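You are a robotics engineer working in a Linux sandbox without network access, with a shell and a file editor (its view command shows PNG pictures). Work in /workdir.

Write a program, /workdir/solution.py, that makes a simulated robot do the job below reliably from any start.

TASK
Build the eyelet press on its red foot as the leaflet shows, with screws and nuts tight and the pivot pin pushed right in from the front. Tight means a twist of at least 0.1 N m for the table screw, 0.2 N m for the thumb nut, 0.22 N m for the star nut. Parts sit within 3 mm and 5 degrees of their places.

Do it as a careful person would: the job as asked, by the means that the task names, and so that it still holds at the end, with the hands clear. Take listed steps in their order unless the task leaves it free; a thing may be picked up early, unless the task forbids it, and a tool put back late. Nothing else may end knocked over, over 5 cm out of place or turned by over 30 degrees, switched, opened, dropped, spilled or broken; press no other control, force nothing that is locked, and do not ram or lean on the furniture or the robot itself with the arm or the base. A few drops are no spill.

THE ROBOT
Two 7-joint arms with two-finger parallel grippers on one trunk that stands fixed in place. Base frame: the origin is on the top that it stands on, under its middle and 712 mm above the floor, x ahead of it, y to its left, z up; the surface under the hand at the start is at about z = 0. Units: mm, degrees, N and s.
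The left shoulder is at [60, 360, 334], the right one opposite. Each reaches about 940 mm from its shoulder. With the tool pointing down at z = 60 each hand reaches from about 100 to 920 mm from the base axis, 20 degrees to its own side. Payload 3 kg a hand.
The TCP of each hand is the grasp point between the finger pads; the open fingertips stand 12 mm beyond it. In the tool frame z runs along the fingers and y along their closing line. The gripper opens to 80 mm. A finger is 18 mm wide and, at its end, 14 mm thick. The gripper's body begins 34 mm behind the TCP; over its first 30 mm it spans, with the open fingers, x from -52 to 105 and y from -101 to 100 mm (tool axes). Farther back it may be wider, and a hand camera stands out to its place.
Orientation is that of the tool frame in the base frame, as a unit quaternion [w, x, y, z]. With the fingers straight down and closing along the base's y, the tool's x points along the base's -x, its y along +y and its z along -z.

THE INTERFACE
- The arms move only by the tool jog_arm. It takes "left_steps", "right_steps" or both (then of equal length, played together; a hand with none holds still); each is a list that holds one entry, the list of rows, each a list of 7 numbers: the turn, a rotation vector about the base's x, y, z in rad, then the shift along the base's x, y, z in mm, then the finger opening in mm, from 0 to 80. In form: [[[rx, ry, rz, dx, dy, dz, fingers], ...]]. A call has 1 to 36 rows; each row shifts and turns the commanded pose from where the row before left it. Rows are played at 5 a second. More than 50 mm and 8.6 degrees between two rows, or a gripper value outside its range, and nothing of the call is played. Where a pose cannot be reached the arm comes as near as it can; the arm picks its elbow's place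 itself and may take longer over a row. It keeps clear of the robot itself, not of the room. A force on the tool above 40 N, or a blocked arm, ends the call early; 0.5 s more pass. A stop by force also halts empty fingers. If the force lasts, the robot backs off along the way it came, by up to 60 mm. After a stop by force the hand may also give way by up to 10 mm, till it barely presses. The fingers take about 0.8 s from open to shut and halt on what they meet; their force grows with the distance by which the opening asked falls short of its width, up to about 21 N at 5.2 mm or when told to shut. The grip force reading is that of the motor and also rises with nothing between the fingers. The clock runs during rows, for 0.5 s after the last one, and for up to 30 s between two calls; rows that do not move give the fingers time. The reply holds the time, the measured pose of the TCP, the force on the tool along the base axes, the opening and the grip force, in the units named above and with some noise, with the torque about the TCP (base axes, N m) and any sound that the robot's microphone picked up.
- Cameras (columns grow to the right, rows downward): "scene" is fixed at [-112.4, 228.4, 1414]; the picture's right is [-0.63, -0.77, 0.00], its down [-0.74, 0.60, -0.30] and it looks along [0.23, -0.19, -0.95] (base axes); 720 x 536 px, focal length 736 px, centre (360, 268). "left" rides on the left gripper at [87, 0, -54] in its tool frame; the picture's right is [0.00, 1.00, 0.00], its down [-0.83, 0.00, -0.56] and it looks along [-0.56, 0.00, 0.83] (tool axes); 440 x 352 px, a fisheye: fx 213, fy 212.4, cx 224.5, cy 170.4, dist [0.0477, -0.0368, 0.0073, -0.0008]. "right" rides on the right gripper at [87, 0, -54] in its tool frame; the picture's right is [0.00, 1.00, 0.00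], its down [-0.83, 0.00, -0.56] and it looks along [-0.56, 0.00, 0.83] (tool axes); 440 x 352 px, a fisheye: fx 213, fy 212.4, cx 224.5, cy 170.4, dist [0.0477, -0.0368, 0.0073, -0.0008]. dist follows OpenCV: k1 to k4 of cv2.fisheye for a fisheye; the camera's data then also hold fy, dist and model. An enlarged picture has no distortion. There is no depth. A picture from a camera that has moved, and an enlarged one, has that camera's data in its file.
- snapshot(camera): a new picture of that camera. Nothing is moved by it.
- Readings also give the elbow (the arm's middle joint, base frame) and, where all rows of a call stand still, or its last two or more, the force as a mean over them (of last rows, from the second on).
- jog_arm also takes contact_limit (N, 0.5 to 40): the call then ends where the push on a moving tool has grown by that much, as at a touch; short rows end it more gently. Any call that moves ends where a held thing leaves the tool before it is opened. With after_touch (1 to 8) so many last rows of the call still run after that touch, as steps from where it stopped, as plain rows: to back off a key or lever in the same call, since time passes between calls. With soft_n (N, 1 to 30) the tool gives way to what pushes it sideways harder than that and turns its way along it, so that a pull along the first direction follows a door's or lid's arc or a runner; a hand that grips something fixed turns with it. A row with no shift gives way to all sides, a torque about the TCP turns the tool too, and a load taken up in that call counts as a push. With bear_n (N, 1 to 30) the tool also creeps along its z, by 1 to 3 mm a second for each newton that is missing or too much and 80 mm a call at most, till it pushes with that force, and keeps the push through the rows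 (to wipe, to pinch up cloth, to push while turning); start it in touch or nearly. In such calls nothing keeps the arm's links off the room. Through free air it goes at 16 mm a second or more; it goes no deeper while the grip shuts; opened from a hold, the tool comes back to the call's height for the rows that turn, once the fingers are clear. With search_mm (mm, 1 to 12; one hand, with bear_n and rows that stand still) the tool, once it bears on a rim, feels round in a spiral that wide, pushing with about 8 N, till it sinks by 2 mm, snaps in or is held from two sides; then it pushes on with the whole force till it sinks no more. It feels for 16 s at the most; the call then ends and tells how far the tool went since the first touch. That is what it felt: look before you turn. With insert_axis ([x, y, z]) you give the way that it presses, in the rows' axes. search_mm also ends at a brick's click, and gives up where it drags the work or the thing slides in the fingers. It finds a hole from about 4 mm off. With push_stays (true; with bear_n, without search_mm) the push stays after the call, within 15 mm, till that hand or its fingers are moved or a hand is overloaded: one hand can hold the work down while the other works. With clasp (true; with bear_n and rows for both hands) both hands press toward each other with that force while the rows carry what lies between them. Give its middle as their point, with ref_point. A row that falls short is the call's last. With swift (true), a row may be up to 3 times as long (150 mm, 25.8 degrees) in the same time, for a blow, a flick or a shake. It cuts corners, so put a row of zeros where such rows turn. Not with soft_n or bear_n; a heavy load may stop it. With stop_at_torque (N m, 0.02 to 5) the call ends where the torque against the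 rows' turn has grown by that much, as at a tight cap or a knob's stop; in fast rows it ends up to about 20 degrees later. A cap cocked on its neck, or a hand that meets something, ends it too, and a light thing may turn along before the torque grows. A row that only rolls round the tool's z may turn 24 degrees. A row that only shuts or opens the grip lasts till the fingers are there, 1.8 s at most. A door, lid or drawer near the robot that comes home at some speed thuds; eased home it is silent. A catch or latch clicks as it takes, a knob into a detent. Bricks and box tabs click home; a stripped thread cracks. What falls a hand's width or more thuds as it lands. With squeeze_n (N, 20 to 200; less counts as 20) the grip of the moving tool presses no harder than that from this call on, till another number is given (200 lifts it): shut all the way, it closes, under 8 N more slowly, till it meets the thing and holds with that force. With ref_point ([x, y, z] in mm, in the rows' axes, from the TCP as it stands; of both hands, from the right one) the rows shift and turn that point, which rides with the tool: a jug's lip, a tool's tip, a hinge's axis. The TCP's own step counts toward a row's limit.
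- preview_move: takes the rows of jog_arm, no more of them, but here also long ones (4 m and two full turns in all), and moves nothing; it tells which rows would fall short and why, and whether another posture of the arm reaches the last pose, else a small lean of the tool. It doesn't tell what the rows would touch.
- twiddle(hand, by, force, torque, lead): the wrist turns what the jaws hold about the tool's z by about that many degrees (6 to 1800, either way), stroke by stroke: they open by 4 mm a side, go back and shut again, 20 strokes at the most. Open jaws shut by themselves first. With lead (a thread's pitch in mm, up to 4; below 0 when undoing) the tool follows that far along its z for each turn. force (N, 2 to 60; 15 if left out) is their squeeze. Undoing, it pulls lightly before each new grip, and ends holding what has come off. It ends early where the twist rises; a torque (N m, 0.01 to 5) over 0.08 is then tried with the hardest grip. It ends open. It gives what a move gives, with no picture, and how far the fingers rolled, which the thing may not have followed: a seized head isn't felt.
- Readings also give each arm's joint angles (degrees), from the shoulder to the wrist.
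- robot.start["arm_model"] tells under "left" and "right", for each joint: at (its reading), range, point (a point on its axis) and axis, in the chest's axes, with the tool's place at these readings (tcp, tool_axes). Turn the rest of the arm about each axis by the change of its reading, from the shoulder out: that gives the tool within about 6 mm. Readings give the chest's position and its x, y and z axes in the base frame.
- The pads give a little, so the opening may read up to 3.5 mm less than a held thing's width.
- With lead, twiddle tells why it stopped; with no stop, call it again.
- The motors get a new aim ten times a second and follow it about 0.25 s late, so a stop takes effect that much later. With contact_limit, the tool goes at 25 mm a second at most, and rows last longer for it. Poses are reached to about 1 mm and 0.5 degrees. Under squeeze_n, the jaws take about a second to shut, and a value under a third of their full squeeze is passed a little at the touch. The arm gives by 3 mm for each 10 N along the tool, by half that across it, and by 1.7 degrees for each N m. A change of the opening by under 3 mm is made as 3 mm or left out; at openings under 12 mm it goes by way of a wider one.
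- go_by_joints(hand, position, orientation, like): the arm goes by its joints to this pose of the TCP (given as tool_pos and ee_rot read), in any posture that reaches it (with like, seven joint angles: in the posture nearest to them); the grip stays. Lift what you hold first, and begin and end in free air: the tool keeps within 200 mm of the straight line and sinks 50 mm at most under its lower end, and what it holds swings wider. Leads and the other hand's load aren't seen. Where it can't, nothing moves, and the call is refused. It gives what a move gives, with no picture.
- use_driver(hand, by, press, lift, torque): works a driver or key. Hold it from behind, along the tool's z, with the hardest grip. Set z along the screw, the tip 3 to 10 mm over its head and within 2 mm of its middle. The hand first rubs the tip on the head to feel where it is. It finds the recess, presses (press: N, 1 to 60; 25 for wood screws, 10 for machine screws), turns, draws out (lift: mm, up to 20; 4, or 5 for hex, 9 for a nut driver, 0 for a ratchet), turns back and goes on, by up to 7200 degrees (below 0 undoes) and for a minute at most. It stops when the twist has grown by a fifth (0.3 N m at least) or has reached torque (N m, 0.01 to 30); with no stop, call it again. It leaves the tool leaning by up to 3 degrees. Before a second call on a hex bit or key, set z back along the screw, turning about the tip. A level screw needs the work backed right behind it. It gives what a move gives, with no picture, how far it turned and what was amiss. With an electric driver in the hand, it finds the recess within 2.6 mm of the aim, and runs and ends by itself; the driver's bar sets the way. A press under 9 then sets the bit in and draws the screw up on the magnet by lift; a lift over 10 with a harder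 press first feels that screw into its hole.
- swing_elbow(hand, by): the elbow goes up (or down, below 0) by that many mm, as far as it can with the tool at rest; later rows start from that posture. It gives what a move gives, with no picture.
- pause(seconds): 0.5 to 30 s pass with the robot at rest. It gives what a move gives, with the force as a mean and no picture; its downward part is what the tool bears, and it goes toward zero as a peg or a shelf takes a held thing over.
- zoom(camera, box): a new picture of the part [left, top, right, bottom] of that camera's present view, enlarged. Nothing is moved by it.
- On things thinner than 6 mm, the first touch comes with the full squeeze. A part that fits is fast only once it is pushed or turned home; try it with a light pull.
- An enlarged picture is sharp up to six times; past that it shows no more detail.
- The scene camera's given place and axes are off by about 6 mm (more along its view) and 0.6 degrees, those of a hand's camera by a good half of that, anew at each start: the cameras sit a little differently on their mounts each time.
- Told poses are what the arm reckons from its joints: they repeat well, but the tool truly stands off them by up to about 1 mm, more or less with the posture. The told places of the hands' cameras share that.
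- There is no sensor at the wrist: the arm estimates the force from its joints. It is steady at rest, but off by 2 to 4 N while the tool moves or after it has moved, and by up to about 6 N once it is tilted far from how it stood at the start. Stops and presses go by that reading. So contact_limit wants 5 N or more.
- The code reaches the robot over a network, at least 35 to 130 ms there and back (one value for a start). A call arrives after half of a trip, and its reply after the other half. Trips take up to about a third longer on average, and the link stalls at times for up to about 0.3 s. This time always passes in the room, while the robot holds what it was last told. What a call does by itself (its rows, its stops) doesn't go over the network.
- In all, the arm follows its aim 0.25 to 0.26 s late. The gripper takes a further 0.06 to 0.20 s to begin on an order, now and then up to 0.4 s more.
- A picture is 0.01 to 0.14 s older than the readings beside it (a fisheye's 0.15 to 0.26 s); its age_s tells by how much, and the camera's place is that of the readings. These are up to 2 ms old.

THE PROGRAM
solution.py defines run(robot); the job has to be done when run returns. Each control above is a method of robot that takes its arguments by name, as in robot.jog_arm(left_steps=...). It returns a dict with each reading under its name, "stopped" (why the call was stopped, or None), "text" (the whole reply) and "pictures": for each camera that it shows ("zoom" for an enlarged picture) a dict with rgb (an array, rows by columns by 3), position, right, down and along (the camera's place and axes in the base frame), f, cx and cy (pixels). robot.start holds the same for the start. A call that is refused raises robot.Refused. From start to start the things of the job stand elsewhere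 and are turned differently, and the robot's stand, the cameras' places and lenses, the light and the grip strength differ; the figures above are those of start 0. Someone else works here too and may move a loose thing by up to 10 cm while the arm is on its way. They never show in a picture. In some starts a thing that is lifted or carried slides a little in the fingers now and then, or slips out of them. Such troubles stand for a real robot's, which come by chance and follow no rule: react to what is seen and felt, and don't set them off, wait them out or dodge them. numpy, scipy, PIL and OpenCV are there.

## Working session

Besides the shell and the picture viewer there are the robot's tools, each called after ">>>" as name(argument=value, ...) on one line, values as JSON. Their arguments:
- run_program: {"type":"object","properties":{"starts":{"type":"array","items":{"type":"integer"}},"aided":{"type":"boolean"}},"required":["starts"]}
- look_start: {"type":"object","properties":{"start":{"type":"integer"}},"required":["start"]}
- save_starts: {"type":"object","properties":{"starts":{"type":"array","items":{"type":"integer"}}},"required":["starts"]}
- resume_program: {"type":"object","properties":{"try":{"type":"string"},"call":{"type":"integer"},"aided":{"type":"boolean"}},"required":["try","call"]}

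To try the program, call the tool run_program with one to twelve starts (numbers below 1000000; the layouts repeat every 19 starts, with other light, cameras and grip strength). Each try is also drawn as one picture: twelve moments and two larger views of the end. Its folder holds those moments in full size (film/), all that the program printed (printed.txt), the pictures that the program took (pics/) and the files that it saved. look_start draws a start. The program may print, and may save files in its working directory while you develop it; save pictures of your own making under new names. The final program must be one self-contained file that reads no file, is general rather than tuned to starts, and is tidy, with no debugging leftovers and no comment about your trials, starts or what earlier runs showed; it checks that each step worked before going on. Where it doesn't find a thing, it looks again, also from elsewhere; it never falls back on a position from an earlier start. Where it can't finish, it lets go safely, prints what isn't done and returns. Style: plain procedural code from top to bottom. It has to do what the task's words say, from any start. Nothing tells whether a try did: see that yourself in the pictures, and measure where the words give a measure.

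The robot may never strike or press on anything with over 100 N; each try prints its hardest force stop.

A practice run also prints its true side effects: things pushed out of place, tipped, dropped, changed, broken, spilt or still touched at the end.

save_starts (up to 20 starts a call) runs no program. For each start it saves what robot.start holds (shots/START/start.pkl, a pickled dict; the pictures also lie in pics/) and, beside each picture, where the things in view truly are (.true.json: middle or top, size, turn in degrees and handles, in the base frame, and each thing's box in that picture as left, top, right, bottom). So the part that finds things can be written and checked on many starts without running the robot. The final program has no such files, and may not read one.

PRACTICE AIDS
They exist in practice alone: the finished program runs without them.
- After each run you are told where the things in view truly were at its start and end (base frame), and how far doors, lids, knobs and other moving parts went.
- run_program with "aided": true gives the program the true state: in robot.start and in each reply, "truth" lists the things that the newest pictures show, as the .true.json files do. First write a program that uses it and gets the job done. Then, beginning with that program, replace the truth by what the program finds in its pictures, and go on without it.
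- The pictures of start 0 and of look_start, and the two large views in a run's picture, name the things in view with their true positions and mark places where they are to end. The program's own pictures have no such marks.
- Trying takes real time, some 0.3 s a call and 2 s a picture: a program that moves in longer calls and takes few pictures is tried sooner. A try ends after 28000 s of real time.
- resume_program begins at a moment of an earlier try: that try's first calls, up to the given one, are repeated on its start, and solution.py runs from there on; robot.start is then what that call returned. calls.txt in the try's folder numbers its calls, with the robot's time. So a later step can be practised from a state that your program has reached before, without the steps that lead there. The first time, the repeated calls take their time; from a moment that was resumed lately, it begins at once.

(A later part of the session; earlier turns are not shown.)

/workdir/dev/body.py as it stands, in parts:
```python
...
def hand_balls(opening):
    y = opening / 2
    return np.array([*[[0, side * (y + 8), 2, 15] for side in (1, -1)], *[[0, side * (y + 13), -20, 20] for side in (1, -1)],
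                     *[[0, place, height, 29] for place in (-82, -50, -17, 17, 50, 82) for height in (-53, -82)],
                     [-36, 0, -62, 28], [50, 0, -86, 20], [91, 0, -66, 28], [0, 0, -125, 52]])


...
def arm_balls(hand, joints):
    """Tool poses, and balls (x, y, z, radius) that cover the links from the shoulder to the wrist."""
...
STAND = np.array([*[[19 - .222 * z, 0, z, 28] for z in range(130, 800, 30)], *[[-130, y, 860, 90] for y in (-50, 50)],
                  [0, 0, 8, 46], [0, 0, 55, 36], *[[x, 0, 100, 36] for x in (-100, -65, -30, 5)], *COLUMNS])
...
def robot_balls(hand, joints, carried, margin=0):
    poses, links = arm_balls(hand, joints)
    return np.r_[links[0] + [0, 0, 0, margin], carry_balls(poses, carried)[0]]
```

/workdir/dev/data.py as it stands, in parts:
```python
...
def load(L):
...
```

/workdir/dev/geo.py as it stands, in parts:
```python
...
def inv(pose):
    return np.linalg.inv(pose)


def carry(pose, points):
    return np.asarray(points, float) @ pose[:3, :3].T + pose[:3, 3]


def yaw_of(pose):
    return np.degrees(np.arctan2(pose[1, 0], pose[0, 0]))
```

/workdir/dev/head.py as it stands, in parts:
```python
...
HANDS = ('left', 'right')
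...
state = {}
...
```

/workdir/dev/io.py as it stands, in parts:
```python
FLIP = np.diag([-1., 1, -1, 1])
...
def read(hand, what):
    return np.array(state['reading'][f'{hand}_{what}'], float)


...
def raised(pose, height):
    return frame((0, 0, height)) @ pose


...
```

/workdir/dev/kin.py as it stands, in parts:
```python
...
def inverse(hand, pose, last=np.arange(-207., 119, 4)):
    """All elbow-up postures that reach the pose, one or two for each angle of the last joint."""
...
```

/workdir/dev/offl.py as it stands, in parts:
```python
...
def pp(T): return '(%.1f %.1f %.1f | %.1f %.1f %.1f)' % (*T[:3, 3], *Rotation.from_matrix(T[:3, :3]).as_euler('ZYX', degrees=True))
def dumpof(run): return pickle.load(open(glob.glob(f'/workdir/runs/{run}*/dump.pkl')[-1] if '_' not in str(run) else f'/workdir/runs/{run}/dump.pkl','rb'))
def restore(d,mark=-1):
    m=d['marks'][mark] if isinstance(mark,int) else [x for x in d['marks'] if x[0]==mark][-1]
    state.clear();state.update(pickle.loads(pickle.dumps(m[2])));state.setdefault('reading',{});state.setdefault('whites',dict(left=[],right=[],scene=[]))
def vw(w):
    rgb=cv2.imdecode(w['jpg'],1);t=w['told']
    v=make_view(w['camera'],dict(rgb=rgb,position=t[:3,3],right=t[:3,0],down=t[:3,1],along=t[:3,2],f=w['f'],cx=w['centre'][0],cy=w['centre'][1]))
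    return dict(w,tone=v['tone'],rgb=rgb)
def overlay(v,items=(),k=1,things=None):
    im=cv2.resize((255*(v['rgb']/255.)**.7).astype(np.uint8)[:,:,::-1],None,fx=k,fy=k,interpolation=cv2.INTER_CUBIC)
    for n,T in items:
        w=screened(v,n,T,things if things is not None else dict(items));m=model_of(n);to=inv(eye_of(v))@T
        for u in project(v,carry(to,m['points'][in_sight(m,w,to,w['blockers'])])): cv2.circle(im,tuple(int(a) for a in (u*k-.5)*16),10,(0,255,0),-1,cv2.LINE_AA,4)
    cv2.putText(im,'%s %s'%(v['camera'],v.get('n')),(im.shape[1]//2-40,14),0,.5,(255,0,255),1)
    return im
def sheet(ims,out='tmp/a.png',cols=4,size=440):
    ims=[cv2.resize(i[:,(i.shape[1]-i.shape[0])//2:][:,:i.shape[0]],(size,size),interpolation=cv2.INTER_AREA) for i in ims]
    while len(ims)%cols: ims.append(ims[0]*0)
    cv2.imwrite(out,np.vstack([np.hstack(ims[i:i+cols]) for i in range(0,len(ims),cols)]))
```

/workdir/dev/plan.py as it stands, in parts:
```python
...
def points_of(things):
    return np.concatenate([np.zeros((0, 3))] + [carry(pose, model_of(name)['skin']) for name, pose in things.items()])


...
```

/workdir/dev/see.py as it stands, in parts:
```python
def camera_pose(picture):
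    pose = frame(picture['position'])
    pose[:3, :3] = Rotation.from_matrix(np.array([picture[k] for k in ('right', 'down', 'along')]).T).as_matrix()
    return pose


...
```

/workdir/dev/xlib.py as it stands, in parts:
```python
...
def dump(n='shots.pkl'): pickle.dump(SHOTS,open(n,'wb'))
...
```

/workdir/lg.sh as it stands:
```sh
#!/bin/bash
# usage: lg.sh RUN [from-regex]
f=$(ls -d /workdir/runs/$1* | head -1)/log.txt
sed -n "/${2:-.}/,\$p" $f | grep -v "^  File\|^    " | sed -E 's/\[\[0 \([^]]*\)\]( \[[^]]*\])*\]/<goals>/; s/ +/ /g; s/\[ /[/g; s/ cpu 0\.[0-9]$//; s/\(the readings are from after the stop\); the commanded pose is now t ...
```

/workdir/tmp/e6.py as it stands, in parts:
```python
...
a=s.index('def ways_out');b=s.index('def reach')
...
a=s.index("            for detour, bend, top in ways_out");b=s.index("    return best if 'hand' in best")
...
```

View /workdir/tmp/b.png

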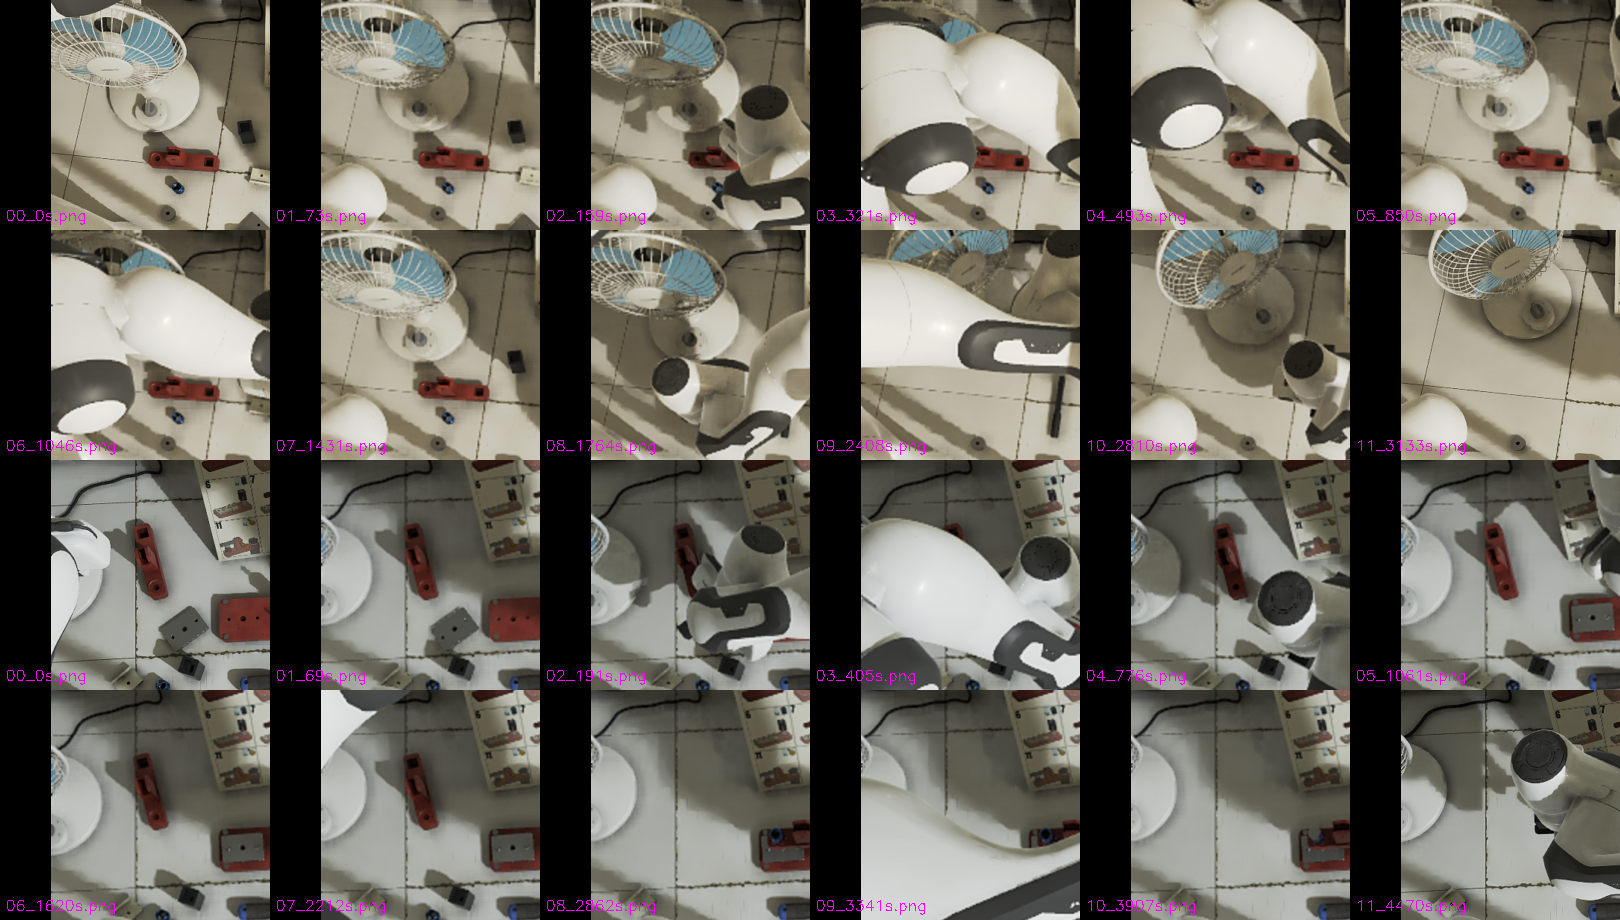

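```bash
cd /workdir && cat > tmp/q.py <<'E'
exec(open('dev/offl.py').read())
d=dumpof('036_start43');restore(d)
ns=[w['n'] for w in d['views'] if w['camera']=='scene' and w['aim'][2]==130 and w['aim'][1]==300]
print([(n,d['views'][n]['call']) for n in ns])
sheet([overlay(vw(d['views'][n]),[('fan',state['things']['fan'])],1) for n in ns[:8]],cols=4,size=300)
E
python tmp/q.py; sed -n '521,535p' runs/036_start43/log.txt | cut -c1-300;  W=250 ./lg.sh 036_start54 "MARK mount anvil" | head -12; W=250 ./lg.sh 036_start54 "MARK mount anvil" | grep -v "fit [a-z]* \[[0-9]*, [0-9]*, " | sed -n '13,34p'
```

```text
[(19, 28), (281, 1158), (358, 1256), (435, 1357), (512, 1457), (589, 1558), (676, 1711), (792, 2080), (869, 2177), (944, 2265), (1019, 2353), (1094, 2441)]
[1633 2336s] MARK trouble
[1633 2336s] MARK mount collar
[1633 2336s] plan_move ram <dict> <24> [(0.0 0.0 0.0 | 0.0 0.0 0.0)] 85.50 None 36  -> <left tilt 15 cost 1 8 wait -45 at (406.6 -414.0 102.2 | 131.3 15.0 -0.0) top [ 407. -414.  242.]> cpu 4.2
[1643 2358s]    fit ram [647]  d [1.91 0.47 0.  ] [-0.    0.   -0.03] score 0.66 sight 0.54
[1645 2363s]    fit ram [648]  d [ 0.16 -0.34  0.01] [-0.    0.    0.02] score 0.63 sight 0.59
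[1654 2377s]    fit ram [649] hold d [-0.03  0.13 -0.  ] [-0.04 -0.01 -0.  ] score 0.38 sight 0.37
[1656 2385s] take ram <left tilt 15 cost 1 8 wait -45 at (406.6 -414.0 102.2 | 131.3 15.0 -0.0) top [ 407. -414.  242.]>  -> None cpu 0.5
[1656 2385s] MARK held ram
[1656 2385s] REFUSED go_by_joints it found no way there; nothing moved
[1656 2385s]    refused left [  63.9   64.5    8.3   34.3  -12.8   67.7 -158.6] [ 53.24  24.75   5.8   83.16  -2.39  49.58 -22.48] other [-43.5 -30.   -1.1 115.   -0.4  95.    0.4] (461.8 -283.3 390.6 | 96.7 20.9 171.1)
[1662 2397s]    fit ram [650] hold d [0.03 0.02 0.26] [-0.   -0.01 -0.  ] score 0.28 sight 0.68
[1663 2400s] bring left <24> [(0.0 0.0 0.0 | 0.0 0.0 0.0)] 85.50  -> <left tilt 15 cost 1 0 wait -45 at (334.0 -35.0 143.1 | 59.7 15.1 -0.0) top [334. -35. 269.]> cpu 0.8
[1666 2401s]    fit ram [652] hold d [-0.18 -0.07 -0.22] [ 0.03 -0.12 -0.  ] score 0.44 sight 0.68
[1666 2401s]    fit ram [651, 652] hold d [ 0.08  0.6  -0.  ] [-0.25  0.02  0.  ] score 0.39 sight 1.20
[1667 2401s]    fit arm [651, 652, 653]  d [ 0.84 -0.11 -1.61] [-1.31 -0.13  0.26] score 0.52 sight 1.46
[2034 1590s] MARK mount anvil
[2034 1590s] plan_move guide <dict> <goals> [(0.0 0 0.0 | 0 0.0 0)] 26.50 None 36 -> None cpu 10.8
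[2034 1590s] plan_move guide <dict> <32> {limit=36} -> None cpu 10.9
[2034 1590s] plan_slide guide <dict> 36 -> <left tilt 55 cost 23 0 wait -45 at (225.3 401.1 24.3 | 68.9 55.0 0) top [225. 401. 309.]> cpu 2.5
[2038 1623s] fit guide [1352] d [0. 0. 0.] [0. 0. 0.] score 0.00 sight 0.00
[2040 1635s] > jog_arm the left forearm leant on something, up to 18 N / stopped in row 17 (left hand): the arm was blocked; the commanded pose is now the measured one
[2040 1635s] slide guide <left tilt 55 cost 23 0 wait -45 at (225.3 401.1 24.3 | 68.9 55.0 0) top [225. 401. 309.]> RAISED Blocked('the left hand was stopped: stopped in row 17 (left hand): the arm was blocked; the commanded pose is now the measured 
[2040 1635s] TROUBLE mount guide the left hand was stopped: stopped in row 17 (left hand): the arm was blocked; the commanded pose is now the measured one
[2040 1635s] MARK trouble
[2041 1643s] > jog_arm the left forearm leant on something, up to 7 N
[2131 1681s] fit tray [1361, 1391, 1421, 1406, 1377] d [-0.03 0.12 0. ] [-0. -0. 0.] score 0.49 sight 4.59
[2131 1681s] fit driver [1356, 1374, 1403, 1417, 1388] d [0.02 -0.09 -0. ] [-0. 0. 0.29] score 0.50 sight 5.00
[2215 1718s] refresh -> None cpu 13.5
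[2215 1718s] plan_move guide <dict> <goals> [(0.0 0 0.0 | 0 0.0 0)] 26.50 None 36 -> None cpu 6.9
[2215 1718s] plan_move guide <dict> <32> {limit=36} -> None cpu 7.2
[2215 1718s] plan_slide guide <dict> 36 -> None cpu 2.4
[2215 1718s] plan_move guide <dict> <goals> [(0.0 0 0.0 | 0 0.0 0)] 26.50 None 55 -> None cpu 15.5
[2215 1718s] plan_move guide <dict> <32> {limit=55} -> None cpu 14.9
[2215 1718s] plan_slide guide <dict> 55 -> <left tilt 55 cost 43 0 wait -45 at (225.3 401.1 24.3 | 68.9 55.0 0) top [225. 401. 309.]> cpu 2.7
[2218 1753s] fit guide [1498] d [0. 0. 0.] [0. 0. 0.] score 0.00 sight 0.00
[2220 1765s] > jog_arm the left forearm leant on something, up to 19 N
[2221 1765s] fit guide [1499] d [-1.46 0.11 -0. ] [0. -0. 0.22] score 0.60 sight 0.18
[2222 1766s] > jog_arm the left forearm leant on something, up to 7 N
[2223 1767s] > jog_arm the left forearm leant on something, up to 6 N
[2224 1768s] > jog_arm the left forearm leant on something, up to 4 N
[2225 1770s] > jog_arm the left forearm leant on something, up to 6 N
[2226 1771s] > jog_arm the left forearm leant on something, up to 6 N
[2227 1772s] > jog_arm the left forearm leant on something, up to 6 N
[2228 1776s] > jog_arm the left forearm leant on something, up to 24 N / stopped in row 14 (left hand): the force on the tool changed by as much as was asked; the commanded pose now lies on the row's line, as far along as the tool got
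[2229 1777s] > jog_arm the left forearm leant on something, up to 7 N
[2230 1782s] > jog_arm the left forearm leant on something, up to 16 N
[2231 1785s] > jog_arm the left forearm leant on something, up to 10 N
[2232 1785s] fit guide [1500] d [-0.61 2. 0. ] [-0. 0. 1.85] score 0.18 sight 0.13
[2233 1788s] > jog_arm the left forearm leant on something, up to 7 N
```

View /workdir/tmp/a.png

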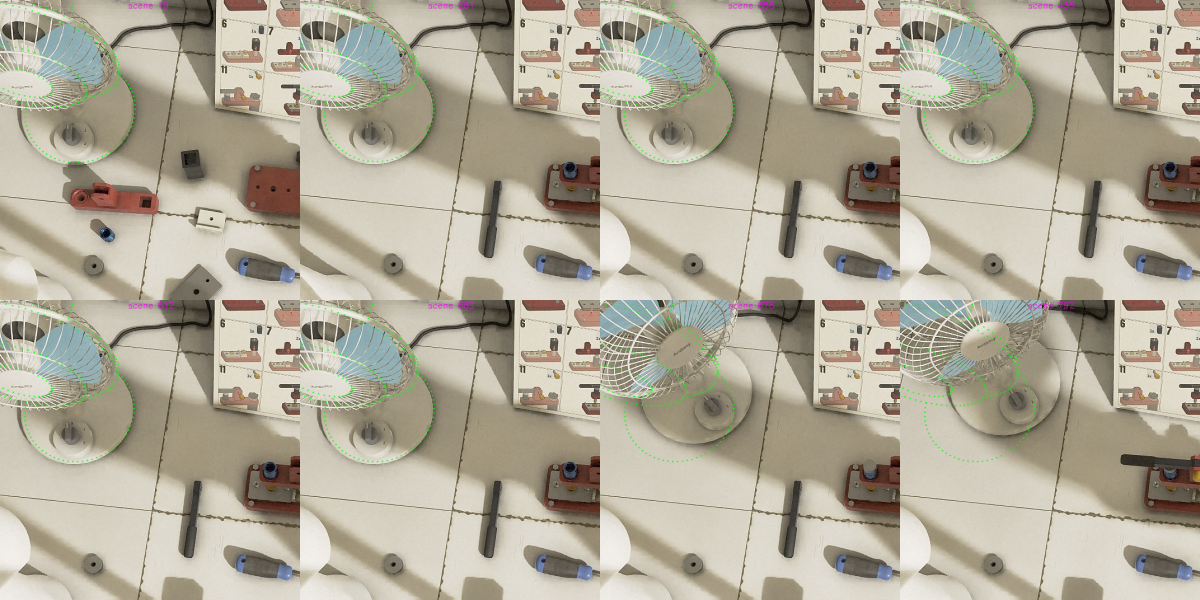

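```bash
cd /workdir && cat > tmp/q.py <<'E'
exec(open('dev/offl.py').read())
for run,ns in (('036_start43',[*range(647,657),*range(762,773)]),('036_start54',[1352,1498,1499,1500])):
    d=dumpof(run);restore(d)
    tree=cKDTree(points_of({'fan':state['things']['fan']}));print(pp(state['things']['fan']))
    for n in ns:
        w=d['views'][n];b=w['robot'][1][len(STAND):len(STAND)+17]
        g=tree.query(b[:,:3])[0]-b[:,3]
        print(n,w['call'],w['camera'],'elbow',b[8,:3].round(),'axis4',((b[9,:3]-b[8,:3])/52).round(2),'wrist',b[16,:3].round(),'gap %.0f at %d'%(g.min(),g.argmin()))
E
python tmp/q.py; sed -n '1652,1666p' runs/036_start43/calls.txt | tr '\n' ';'
```

```text
(457.3 339.5 0.4 | 0.5 -0.0 -0.0)
647 1643 left elbow [192.  68. 397.] axis4 [ 0.91  0.37 -0.18] wrist [ 345. -293.  422.] gap 168 at 9
648 1645 left elbow [195.  66. 376.] axis4 [ 0.91  0.4  -0.11] wrist [ 347. -293.  322.] gap 162 at 9
649 1654 left elbow [195.  63. 350.] axis4 [ 0.91  0.41 -0.11] wrist [ 346. -293.  281.] gap 158 at 9
650 1662 left elbow [ 78. 332. 659.] axis4 [0.79 0.62 0.01] wrist [291.  65. 465.] gap 114 at 15
651 1665 left elbow [ 94. 314. 656.] axis4 [0.79 0.61 0.  ] wrist [289.  63. 425.] gap 97 at 15
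652 1666 left elbow [ 94. 314. 656.] axis4 [0.79 0.61 0.  ] wrist [289.  63. 425.] gap 97 at 15
653 1667 left elbow [ 94. 314. 656.] axis4 [0.79 0.61 0.  ] wrist [289.  63. 425.] gap 97 at 15
654 1674 left elbow [ 92. 315. 656.] axis4 [0.79 0.61 0.01] wrist [285.  66. 422.] gap 96 at 15
655 1675 left elbow [ 92. 315. 656.] axis4 [0.79 0.61 0.01] wrist [285.  66. 422.] gap 96 at 15
656 1676 left elbow [ 92. 315. 656.] axis4 [0.79 0.61 0.01] wrist [285.  66. 422.] gap 96 at 15
762 2006 right elbow [ -4. 302. 649.] axis4 [-0.7   0.72 -0.01] wrist [264. 564. 765.] gap 189 at 0
763 2016 left elbow [149.  54. 406.] axis4 [0.96 0.28 0.02] wrist [ 260. -319.  355.] gap 171 at 2
764 2018 left elbow [152.  47. 342.] axis4 [0.96 0.28 0.  ] wrist [ 261. -321.  255.] gap 171 at 2
765 2027 left elbow [153.  48. 312.] axis4 [ 0.96  0.29 -0.  ] wrist [ 262. -320.  230.] gap 171 at 2
766 2033 left elbow [104. 272. 645.] axis4 [ 0.91  0.42 -0.01] wrist [230.  -6. 398.] gap 182 at 2
767 2036 left elbow [121. 248. 634.] axis4 [ 0.9   0.43 -0.02] wrist [233.  -4. 355.] gap 170 at 15
768 2037 left elbow [121. 248. 634.] axis4 [ 0.9   0.43 -0.02] wrist [233.  -4. 355.] gap 170 at 15
769 2038 left elbow [121. 248. 634.] axis4 [ 0.9   0.43 -0.02] wrist [233.  -4. 355.] gap 170 at 15
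770 2045 left elbow [122. 249. 635.] axis4 [ 0.9   0.43 -0.02] wrist [234.   0. 352.] gap 164 at 15
771 2046 left elbow [122. 249. 635.] axis4 [ 0.9   0.43 -0.02] wrist [234.   0. 352.] gap 164 at 15
772 2047 left elbow [122. 249. 635.] axis4 [ 0.9   0.43 -0.02] wrist [234.   0. 352.] gap 164 at 15
(456.4 541.2 -1.3 | 4.9 -0.0 0.0)
1352 2038 left elbow [-26. 274. 637.] axis4 [-0.69  0.73  0.01] wrist [239. 527. 495.] gap 142 at 16
1498 2218 left elbow [-26. 274. 637.] axis4 [-0.69  0.72  0.01] wrist [238. 528. 495.] gap 143 at 16
1499 2221 left elbow [183. 458. 620.] axis4 [-0.61  0.8  -0.01] wrist [264. 514. 240.] gap 55 at 16
1500 2232 left elbow [181. 474. 615.] axis4 [-0.69  0.73 -0.  ] wrist [279. 567. 246.] gap 35 at 16
1652 2375.8 s jog_arm;1653 2377.4 s jog_arm;1654 2377.5 s zoom;1655 2379.8 s jog_arm;1656 2384.8 s jog_arm;1657 2388.6 s go_by_joints;1658 2391.0 s go_by_joints;1659 2393.3 s go_by_joints;1660 2395.5 s go_by_joints;1661 2396.7 s jog_arm;1662 2396.8 s zoom;1663 2399.5 s jog_arm;1664 2400.7 s jog_arm;1665 2400.8 s zoom;1666 2401.0 s zoom;
```

```bash
cd /workdir && cat > tmp/q.py <<'E'
exec(open('dev/offl.py').read())
d=dumpof('036_start54');restore(d)
F=state['things']['fan'];pts=points_of({'fan':F});tree=cKDTree(pts)
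for n in (1499,1500):
    w=d['views'][n];T=w['told']@inv(state['lens']['left']['place']);b=w['robot'][1][len(STAND):len(STAND)+17]
    Q=inverse('left',T,np.arange(-207,119,1.));P,B=arm_balls('left',Q);k=np.linalg.norm(B[:,8,:3]-b[8,:3],axis=1).argmin()
    print(pp(T@FLIP),Q[k])
    for h in (0,60,120,175,240):
        Q2=inverse('left',raised(T,h),np.arange(-207,119,1.));q=Q2[np.linalg.norm(Q2-Q[k],axis=1).argmin()]
        bb=robot_balls('left',q,hand_balls(0));g=tree.query(bb[:,:3])[0]-bb[:,3];o=np.argsort(g)[:3]
        print(h,[(i,round(g[i]),carry(inv(F),bb[i,:3]).round().tolist(),bb[i,3]) for i in o])
E
python tmp/q.py; ls shots/*/pics | head -3; python - <<'E'
import json,glob
for f in sorted(glob.glob('/workdir/shots/16/pics/*scene*.true.json'))+sorted(glob.glob('/workdir/shots/5/pics/*scene*.true.json')):
    d=json.load(open(f)); d=d if isinstance(d,list) else d.get('things',d)
    for t in d:
        if 'fan' in json.dumps(t) or 'vane' in json.dumps(t): print(t)
E
grep -h "leant" runs/*/log.txt | sed -E 's/^\[[^]]*\]//; s/up to.*//' | sort | uniq -c; grep -l leant runs/*/log.txt
```

```text
(223.8 402.2 48.7 | 69.1 54.8 0.1) [-39.16  14.13   1.97 163.57  30.61  56.5    2.  ]
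0 [(np.int64(17), 30, [-157.0, 59.0, 190.0], np.float64(54.0)), (np.int64(18), 47, [-173.0, 26.0, 164.0], np.float64(54.0)), (np.int64(16), 56, [-195.0, -11.0, 241.0], np.float64(58.0))]
60 [(np.int64(17), 24, [-157.0, 59.0, 250.0], np.float64(54.0)), (np.int64(18), 38, [-173.0, 26.0, 224.0], np.float64(54.0)), (np.int64(25), 56, [-141.0, -94.0, 157.0], np.float64(29.0))]
120 [(np.int64(17), 28, [-157.0, 59.0, 310.0], np.float64(54.0)), (np.int64(18), 38, [-173.0, 26.0, 284.0], np.float64(54.0)), (np.int64(25), 40, [-141.0, -94.0, 217.0], np.float64(29.0))]
175 [(np.int64(17), 33, [-157.0, 59.0, 365.0], np.float64(54.0)), (np.int64(25), 39, [-141.0, -94.0, 272.0], np.float64(29.0)), (np.int64(18), 44, [-173.0, 26.0, 339.0], np.float64(54.0))]
240 [(np.int64(25), 44, [-141.0, -94.0, 337.0], np.float64(29.0)), (np.int64(24), 57, [-151.0, -116.0, 321.0], np.float64(29.0)), (np.int64(18), 57, [-173.0, 26.0, 404.0], np.float64(54.0))]
(243.1 453.6 55.6 | 69.4 54.8 0.0) [-43.27  15.87  -0.05 156.09  23.96  62.08   4.  ]
0 [(np.int64(17), 18, [-135.0, 109.0, 196.0], np.float64(54.0)), (np.int64(18), 29, [-151.0, 76.0, 171.0], np.float64(54.0)), (np.int64(25), 32, [-117.0, -44.0, 104.0], np.float64(29.0))]
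60 [(np.int64(17), 10, [-135.0, 109.0, 256.0], np.float64(54.0)), (np.int64(25), 19, [-117.0, -44.0, 164.0], np.float64(29.0)), (np.int64(18), 21, [-151.0, 76.0, 231.0], np.float64(54.0))]
120 [(np.int64(25), 10, [-117.0, -44.0, 224.0], np.float64(29.0)), (np.int64(17), 14, [-135.0, 109.0, 316.0], np.float64(54.0)), (np.int64(18), 22, [-151.0, 76.0, 291.0], np.float64(54.0))]
175 [(np.int64(25), 7, [-117.0, -44.0, 279.0], np.float64(29.0)), (np.int64(24), 21, [-127.0, -65.0, 262.0], np.float64(29.0)), (np.int64(18), 26, [-151.0, 76.0, 346.0], np.float64(54.0))]
240 [(np.int64(25), 14, [-117.0, -44.0, 344.0], np.float64(29.0)), (np.int64(24), 25, [-127.0, -65.0, 327.0], np.float64(29.0)), (np.int64(27), 43, [-146.0, -30.0, 344.0], np.float64(29.0))]
shots/0/pics:
000_left.json
000_left.png
{'name': 'desk fan vanes', 'centre': [414.0, 544.0, 265.0], 'moves': 'turns', 'axis': [0.98, 0.17, 0.0], 'pivot': [440.0, 548.0, 265.0], 'now': 0.0, 'shut_open': [0.0, 180.0]}
{'name': 'desk fan plug', 'centre': [685.0, 130.0, 160.0], 'size': [36.0, 40.0, 43.0], 'yaw': -90.0, 'tilt': 90, 'foot_top_z': [140.0, 180.0], 'box': [212, 140, 232, 162]}
{'name': 'desk fan vanes', 'centre': [414.0, 344.0, 265.0], 'moves': 'turns', 'axis': [0.98, 0.17, 0.0], 'pivot': [440.0, 348.0, 265.0], 'now': 0.0, 'shut_open': [0.0, 180.0], 'box': [97, 214, 204, 265]}
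     17    > jog_arm the left forearm leant on something, 
runs/036_start54/log.txt
runs/036_start55/log.txt
```

```bash
cd /workdir && W=250 ./lg.sh 036_start55 "MARK run_down screw1" | grep -v "fit [a-z]* \[[0-9]*, [0-9]*, [0-9]*, " | sed -n '1,62p' | cut -c1-230; W=250 ./lg.sh 036_start55 "MARK drive screw2" | head -24
```

```text
[503 730s] MARK run_down screw1
[503 730s] plan_move driver <dict> [] [(0.0 0 0.0 | 0 0.0 0)] 25.00 <function leaves_rear_free at 0x7fb9cf1ad940> 36 -> None
[503 730s] plan_move driver <dict> <32> {limit=36} -> <left tilt 30 cost 11 30 wait -45 at (189.0 -238.2 19.9 | 97.3 26.4 0) top [252. -175. 178.]> cpu 2.5
[503 730s] plan_move driver <dict> [] [(0.0 0 0.0 | 0 0.0 0)] 25.00 <function leaves_rear_free at 0x7fb9cf1ad940> 36 -> <left tilt 0 cost 1 1 wait -45 at (481.9 400.0 15.9 | 0 -3.5 0) top [482. 400. 161.]>
[508 744s] fit driver [174] d [0.2 -0.8 -0. ] [-0. -0. 0.85] score 0.47 sight 1.00
[510 751s] fit driver [175] d [-1.34 2.16 -0.01] [-0. -0. -1.15] score 0.59 sight 1.00
[510 751s] fit driver [174, 175] d [0.02 -0.25 -0.49] [-0.41 -0.04 -0.04] score 0.48 sight 2.00
[519 764s] fit driver [176] hold d [-0.34 0.17 -0.08] [-0.01 0.07 0.03] score 0.54 sight 0.72
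[521 773s] take driver <left tilt 30 cost 11 30 wait -45 at (189.0 -238.2 19.9 | 97.3 26.4 0) top [252. -175. 178.]> -> None
[526 784s] fit driver [177] hold d [-0.12 -0.41 0.41] [0.03 0.14 -0.2 ] score 0.64 sight 0.72
[527 790s] bring left <33> -> <left tilt 30 cost 1 0 wait -45 at (504.6 399.9 21.2 | 0 26.1 0) top [505. 400. 166.]>
[528 794s] > jog_arm stopped in row 15 (left hand): the force on the tool changed by as much as was asked; the commanded pose now lies on the row's line, as far along as the tool got
[533 804s] fit driver [178, 179] d [-0.08 -0.04 -0.02] [0. 0. -0.19] score 0.51 sight 2.00
[533 804s] set_down left <33> -> None
[533 804s] plan_move driver <dict> [] [(0.0 0 0.0 | 0 0.0 0)] 25.00 <function leaves_rear_free at 0x7fb9cf1ad940> 36 -> <left tilt 0 cost 1 1 wait -45 at (483.0 399.2 15.8 | -0.1 -3.4 0.1) top [483. 399. 161.]>
[537 808s] fit driver [180] d [-0.63 -0.09 -0.01] [0. 0. 0.05] score 0.57 sight 1.00
[538 810s] > jog_arm the left forearm leant on something, up to 11 N / stopped in row 8 (left hand): the arm was blocked; the commanded pose is now the measured one
[538 810s] take driver <left tilt 0 cost 1 1 wait -45 at (483.0 399.2 15.8 | -0.1 -3.4 0.1) top [483. 399. 161.]> RAISED Blocked('the left hand was stopped: stopped in row 8 (left hand): the arm was blocked; the commanded pose is 
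[538 810s] TROUBLE drive screw1 the left hand was stopped: stopped in row 8 (left hand): the arm was blocked; the commanded pose is now the measured one
[538 810s] MARK trouble
[610 835s] fit driver [219, 194, 209] d [-0.53 0.04 -0. ] [-0. 0. 0.01] score 0.52 sight 0.97
[610 835s] found anvil (500.8 -587.3 2.2 | 0 0 0.0) 0.63* 0.35 0.30 0.11
[610 835s] refresh -> None cpu 4.4
[610 835s] plan_move driver <dict> [] [(0.0 0 0.0 | 0 0.0 0)] 25.00 <function leaves_rear_free at 0x7fb9cf1ad940> 36 -> <left tilt 0 cost 3 6 wait -45 at (457.4 399.2 14.3 | -0.1 -3.4 0.1) top [457. 399. 159.]>
[614 842s] fit driver [240] d [0.04 0.14 -0. ] [0. 0. 0.12] score 0.52 sight 1.00
[615 845s] > jog_arm the left forearm leant on something, up to 26 N / stopped in row 13 (left hand): the arm was blocked; the commanded pose is now the measured one
[615 845s] take driver <left tilt 0 cost 3 6 wait -45 at (457.4 399.2 14.3 | -0.1 -3.4 0.1) top [457. 399. 159.]> RAISED Blocked('the left hand was stopped: stopped in row 13 (left hand): the arm was blocked; the commanded pose is
[615 845s] TROUBLE drive screw1 the left hand was stopped: stopped in row 13 (left hand): the arm was blocked; the commanded pose is now the measured one
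[615 845s] MARK trouble
[616 849s] > jog_arm the left forearm leant on something, up to 9 N
[687 872s] fit driver [279, 254, 269] d [-0.53 0.14 -0. ] [0. 0. -0.01] score 0.56 sight 0.97
[687 872s] refresh -> None cpu 3.5
[687 872s] plan_move driver <dict> [] [(0.0 0 0.0 | 0 0.0 0)] 25.00 <function leaves_rear_free at 0x7fb9cf1ad940> 36 -> <left tilt 15 cost 16 20 wait -45 at (482.3 399.4 17.9 | 180.0 18.4 -0.2) top [482. 399. 163.]>
[694 883s] fit driver [300] d [-0.43 -1.19 -0. ] [0. 0. -0.07] score 0.45 sight 1.00
[696 889s] fit driver [301] d [-1.61 -0.32 -0.01] [-0. 0. 0.26] score 0.42 sight 0.51
[696 889s] fit driver [300, 301] d [-0.25 0.32 -1.42] [0.04 -0.15 -0.21] score 0.52 sight 1.54
[700 895s] fit driver [302] hold d [-0.04 0.07 0.05] [-0. 0.07 0.13] score 0.48 sight 0.39
[702 903s] take driver <left tilt 15 cost 16 20 wait -45 at (482.3 399.4 17.9 | 180.0 18.4 -0.2) top [482. 399. 163.]> -> None
[702 903s] MARK held driver
[703 905s] REFUSED go_by_joints it found no way there; nothing moved
[703 905s] refused left [36. 13.6 -51.9 134.3 -141.4 -23.6 -47.5] [16.56 -8.91 -29.32 133. -88.16 -10.3 -18.42] other [-43.2 -30.1 -1.2 115.1 -0.6 95. 0.5] (628.5 364.6 408.3 | 84.8 -3.7 123.3)
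[704 907s] REFUSED go_by_joints it found no way there; nothing moved
[704 907s] refused left [26.28 2.35 -40.61 133.65 -114.78 -16.95 -32.96] [16.56 -8.91 -29.32 133. -88.16 -10.3 -18.42] other [-43.2 -30.1 -1.2 115.1 -0.6 95. 0.5] (628.5 364.6 408.3 | 84.8 -3.7 123.3)
[706 909s] REFUSED go_by_joints it found no way there; nothing moved
[706 909s] refused left [16.56 -8.91 -29.32 133. -88.16 -10.3 -18.42] [-2.89 -31.42 -6.74 131.7 -34.91 3. 10.67] other [-43.2 -30.1 -1.2 115.1 -0.6 95. 0.5] (576.0 415.5 684.2 | 130.0 65.5 122.8)
[717 930s] fit driver [304, 303] hold d [0.52 -0.05 -1.38] [0.04 0.59 0.02] score 0.17 sight 1.16
[717 930s] fit driver [304, 303] hold d [0.08 -0.04 0. ] [0.02 0. 0.01] score 0.15 sight 1.19
[717 930s] fit driver [304, 303] hold d [0.69 -1.1 -0.84] [1.19 0.14 0.66] score 0.21 sight 1.20
[730 950s] fit driver [306, 305] hold d [0.07 0.01 1.38] [-0.01 0.06 -0.01] score 0.14 sight 1.48
[730 950s] fit driver [306, 305] hold d [0.02 0.04 -0.01] [-0.02 0.01 -0.01] score 0.14 sight 1.47
[730 950s] fit driver [306, 305] hold d [0.05 0.34 -0.19] [-0.21 0.03 -0.12] score 0.16 sight 1.46
[732 954s] hand_over left (-80.0 0 0.0 | 0 90.0 0) 33 -> None cpu 1.5
[732 954s] MARK passed driver
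[735 959s] fit driver [307] hold d [-0.01 -0.05 4.56] [0.01 -0.01 0. ] score 0.18 sight 0.79
[735 959s] fit driver [307] hold d [0.04 0.04 -0. ] [-0.02 0.02 0. ] score 0.13 sight 0.76
[736 962s] bring right <24> [(0.0 0 0.0 | 0 0.0 0) (0.0 0 0.0 | 0 0.0 50.0) (0.0 0 0.0 | 0 0.0 100.0) (0.0 0 0.0 | 0 0.0 150.0) (0.0 0 0.0 | 0 0.0 -160.0)] 40 -> <right tilt -90 cost 11 0 wait 0 at (333.5 -206.5 212.8 | 105.7 0 -0
[746 969s] TROUBLE drive screw1 the tip of the driver is not to be seen
[746 969s] MARK trouble
[750 975s] fit driver [313] hold d [0.1 -0.07 4.46] [0.03 0.07 -0. ] score 0.18 sight 0.79
[750 975s] fit driver [313] hold d [-0.02 -0.06 0. ] [0.02 -0. -0. ] score 0.13 sight 0.76
[751 979s] bring right <24> [(0.0 0 0.0 | 0 0.0 0) (0.0 0 0.0 | 0 0.0 50.0) (0.0 0 0.0 | 0 0.0 100.0) (0.0 0 0.0 | 0 0.0 150.0) (0.0 0 0.0 | 0 0.0 -160.0)] 40 -> <right tilt -90 cost 11 0 wait 0 at (333.5 -206.5 212.8 | 105.7 0 -0
[761 986s] TROUBLE drive screw1 the tip of the driver is not to be seen
[1022 1284s] MARK drive screw2
[1029 1296s] fit driver [423, 422] hold d [0.93 0.19 3.48] [-0.1 0.7 -0.05] score 0.33 sight 1.48
[1029 1296s] fit driver [423, 422] hold d [0.11 0.18 0.05] [-0.1 0.05 -0.06] score 0.28 sight 1.43
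[1029 1296s] fit driver [423, 422] hold d [2.35 1.23 1.58] [-0.71 0.95 -0.4 ] score 0.45 sight 1.44
[1042 1316s] fit driver [425, 424] hold d [-1.13 0.03 8.36] [0. -2.11 0. ] score 0.13 sight 1.35
[1042 1316s] fit driver [425, 424] hold d [0.01 -0.01 0. ] [0.02 -0.05 0.01] score 0.17 sight 1.27
[1042 1316s] fit driver [425, 424] hold d [0.13 -0.16 0.32] [0.07 -0.34 0. ] score 0.16 sight 1.26
[1044 1321s] hand_over right (-42.3 -0.2 2.5 | -179.9 -14.5 -180.0) 32.00 -> None
[1050 1331s] fit driver [426] hold d [-0.13 0.08 4.14] [-0. -0.2 -0. ] score 0.65 sight 0.39
[1050 1331s] fit driver [426] hold d [0.05 -0.06 -0.02] [0. -0.04 -0.02] score 0.55 sight 0.39
[1050 1331s] SLID driver (-1.4 0.1 4.0 | 0 -0.2 0)
[1052 1340s] > jog_arm left hand out of reach, approached as far as the arm can: row 8 (row 8: the arm would meet the robot's body; short by 4.0 mm and 0 degrees)
[1052 1340s] bring left <9> RAISED Blocked('the left hand fell short')
[1052 1340s] set_down left <9> RAISED Blocked('the left hand fell short')
[1052 1340s] TROUBLE put_back driver the left hand fell short
[1052 1340s] MARK trouble
[1057 1351s] fit driver [427] hold d [-0.22 0.09 0.41] [-0.01 0.11 -0.01] score 0.69 sight 0.40
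[1059 1359s] > jog_arm left hand out of reach, approached as far as the arm can: row 6 (row 6: the arm would meet the robot's body; short by 3.0 mm and 0 degrees)
[1059 1359s] bring left <9> RAISED Blocked('the left hand fell short')
[1059 1359s] set_down left <9> RAISED Blocked('the left hand fell short')
[1059 1359s] TROUBLE put_back driver the left hand fell short
[1059 1359s] MARK trouble
[1067 1376s] fit driver [428] hold d [-0.05 0.12 1.28] [-0.02 1.08 -0. ] score 0.61 sight 0.41
[1067 1376s] fit driver [428] hold d [-0.1 0.12 0.02] [-0.01 0.03 0.01] score 0.63 sight 0.40
```

```bash
cd /workdir && cat > tmp/q.py <<'E'
exec(open('dev/offl.py').read())
import json,re
tr={}
for L in range(19):
    d=json.load(open(glob.glob(f'/workdir/shots/{L}/pics/*scene*.true.json')[0])); d=d if isinstance(d,list) else d.get('things',d)
    v=[t for t in d if 'vanes' in t['name']]
    tr[L]=(v[0]['pivot'][:2],round(np.degrees(np.arctan2(v[0]['axis'][1],v[0]['axis'][0])))) if v else None
est={L:[] for L in range(19)}
for f in sorted(glob.glob('runs/03[0-6]*/dump.pkl')+glob.glob('runs/02[6-9]*/dump.pkl')):
    s=int(re.search(r'start(\d+)',f)[1]);d=pickle.load(open(f,'rb'))
    if 'marks' in d and 'fan' in d['marks'][-1][2].get('things',{}):
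        F=d['marks'][-1][2]['things']['fan'];est[s%19].append((round(F[0,3]),round(F[1,3]),round(yaw_of(F))))
for L in range(19): print(L,tr[L],sorted(set(est[L])))
E
python tmp/q.py
```

```text
0 ([440.0, 348.0], 10) [(445, 349, 10), (452, 348, 9), (454, 338, 3)]
1 ([440.0, 448.0], 10) [(452, 449, 6)]
2 None []
3 ([440.0, 398.0], 10) []
4 ([440.0, 448.0], 10) [(453, 447, 6), (455, 444, 5)]
5 ([440.0, 348.0], 10) [(457, 339, 1)]
6 None [(453, 350, 10), (457, 348, 5)]
7 ([440.0, 348.0], 10) [(452, 350, 8)]
8 None [(452, 345, 5)]
9 ([440.0, 398.0], 10) []
10 ([440.0, 448.0], 10) [(453, 443, 5), (453, 448, 6)]
11 ([440.0, 448.0], 10) [(454, 441, 4)]
12 ([440.0, 348.0], 10) [(453, 347, 9)]
13 ([440.0, 348.0], 10) [(450, 336, 5)]
14 ([440.0, 448.0], 10) []
15 ([440.0, 348.0], 10) []
16 ([440.0, 548.0], 10) [(456, 541, 5)]
17 ([440.0, 148.0], 10) [(451, 148, 5)]
18 ([440.0, 348.0], 10) []
```

View /workdir/runs/036_start55/film.png

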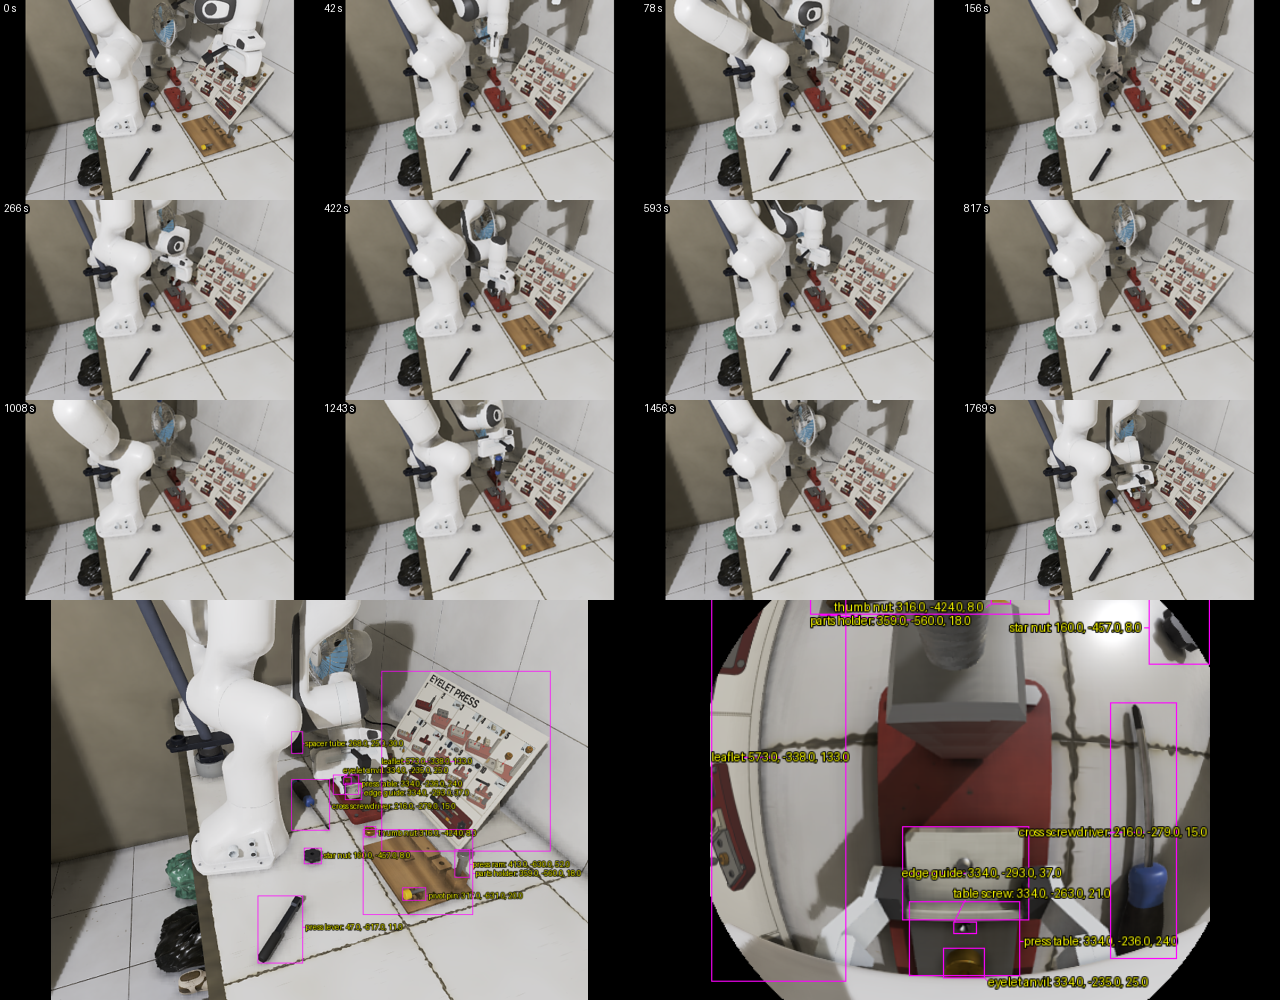

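```bash
cd /workdir && cat > tmp/q.py <<'E'
exec(open('dev/offl.py').read())
ims=[]
for L in (0,5,16,9):
    s=pickle.load(open(f'shots/{L}/start.pkl','rb'));p=s['pictures']['scene'];im=p['rgb'][:,:,::-1].copy();C=inv(camera_pose(p))
    for h in HANDS:
        B=arm_balls(h,np.array(s[h+'_joint angles']))[1][0]
        for b in B[10:17]:
            c=carry(C,b[:3]);u=c[:2]/c[2]*p['f']+[p['cx'],p['cy']]
            if c[2]>50: cv2.circle(im,tuple(int(a) for a in u),int(b[3]*p['f']/c[2]),(0,200,0),1)
    ims.append(im)
cv2.imwrite('tmp/a.png',np.vstack([np.hstack(ims[:2]),np.hstack(ims[2:])]))
E
python tmp/q.py
```

```text
(no output)
```

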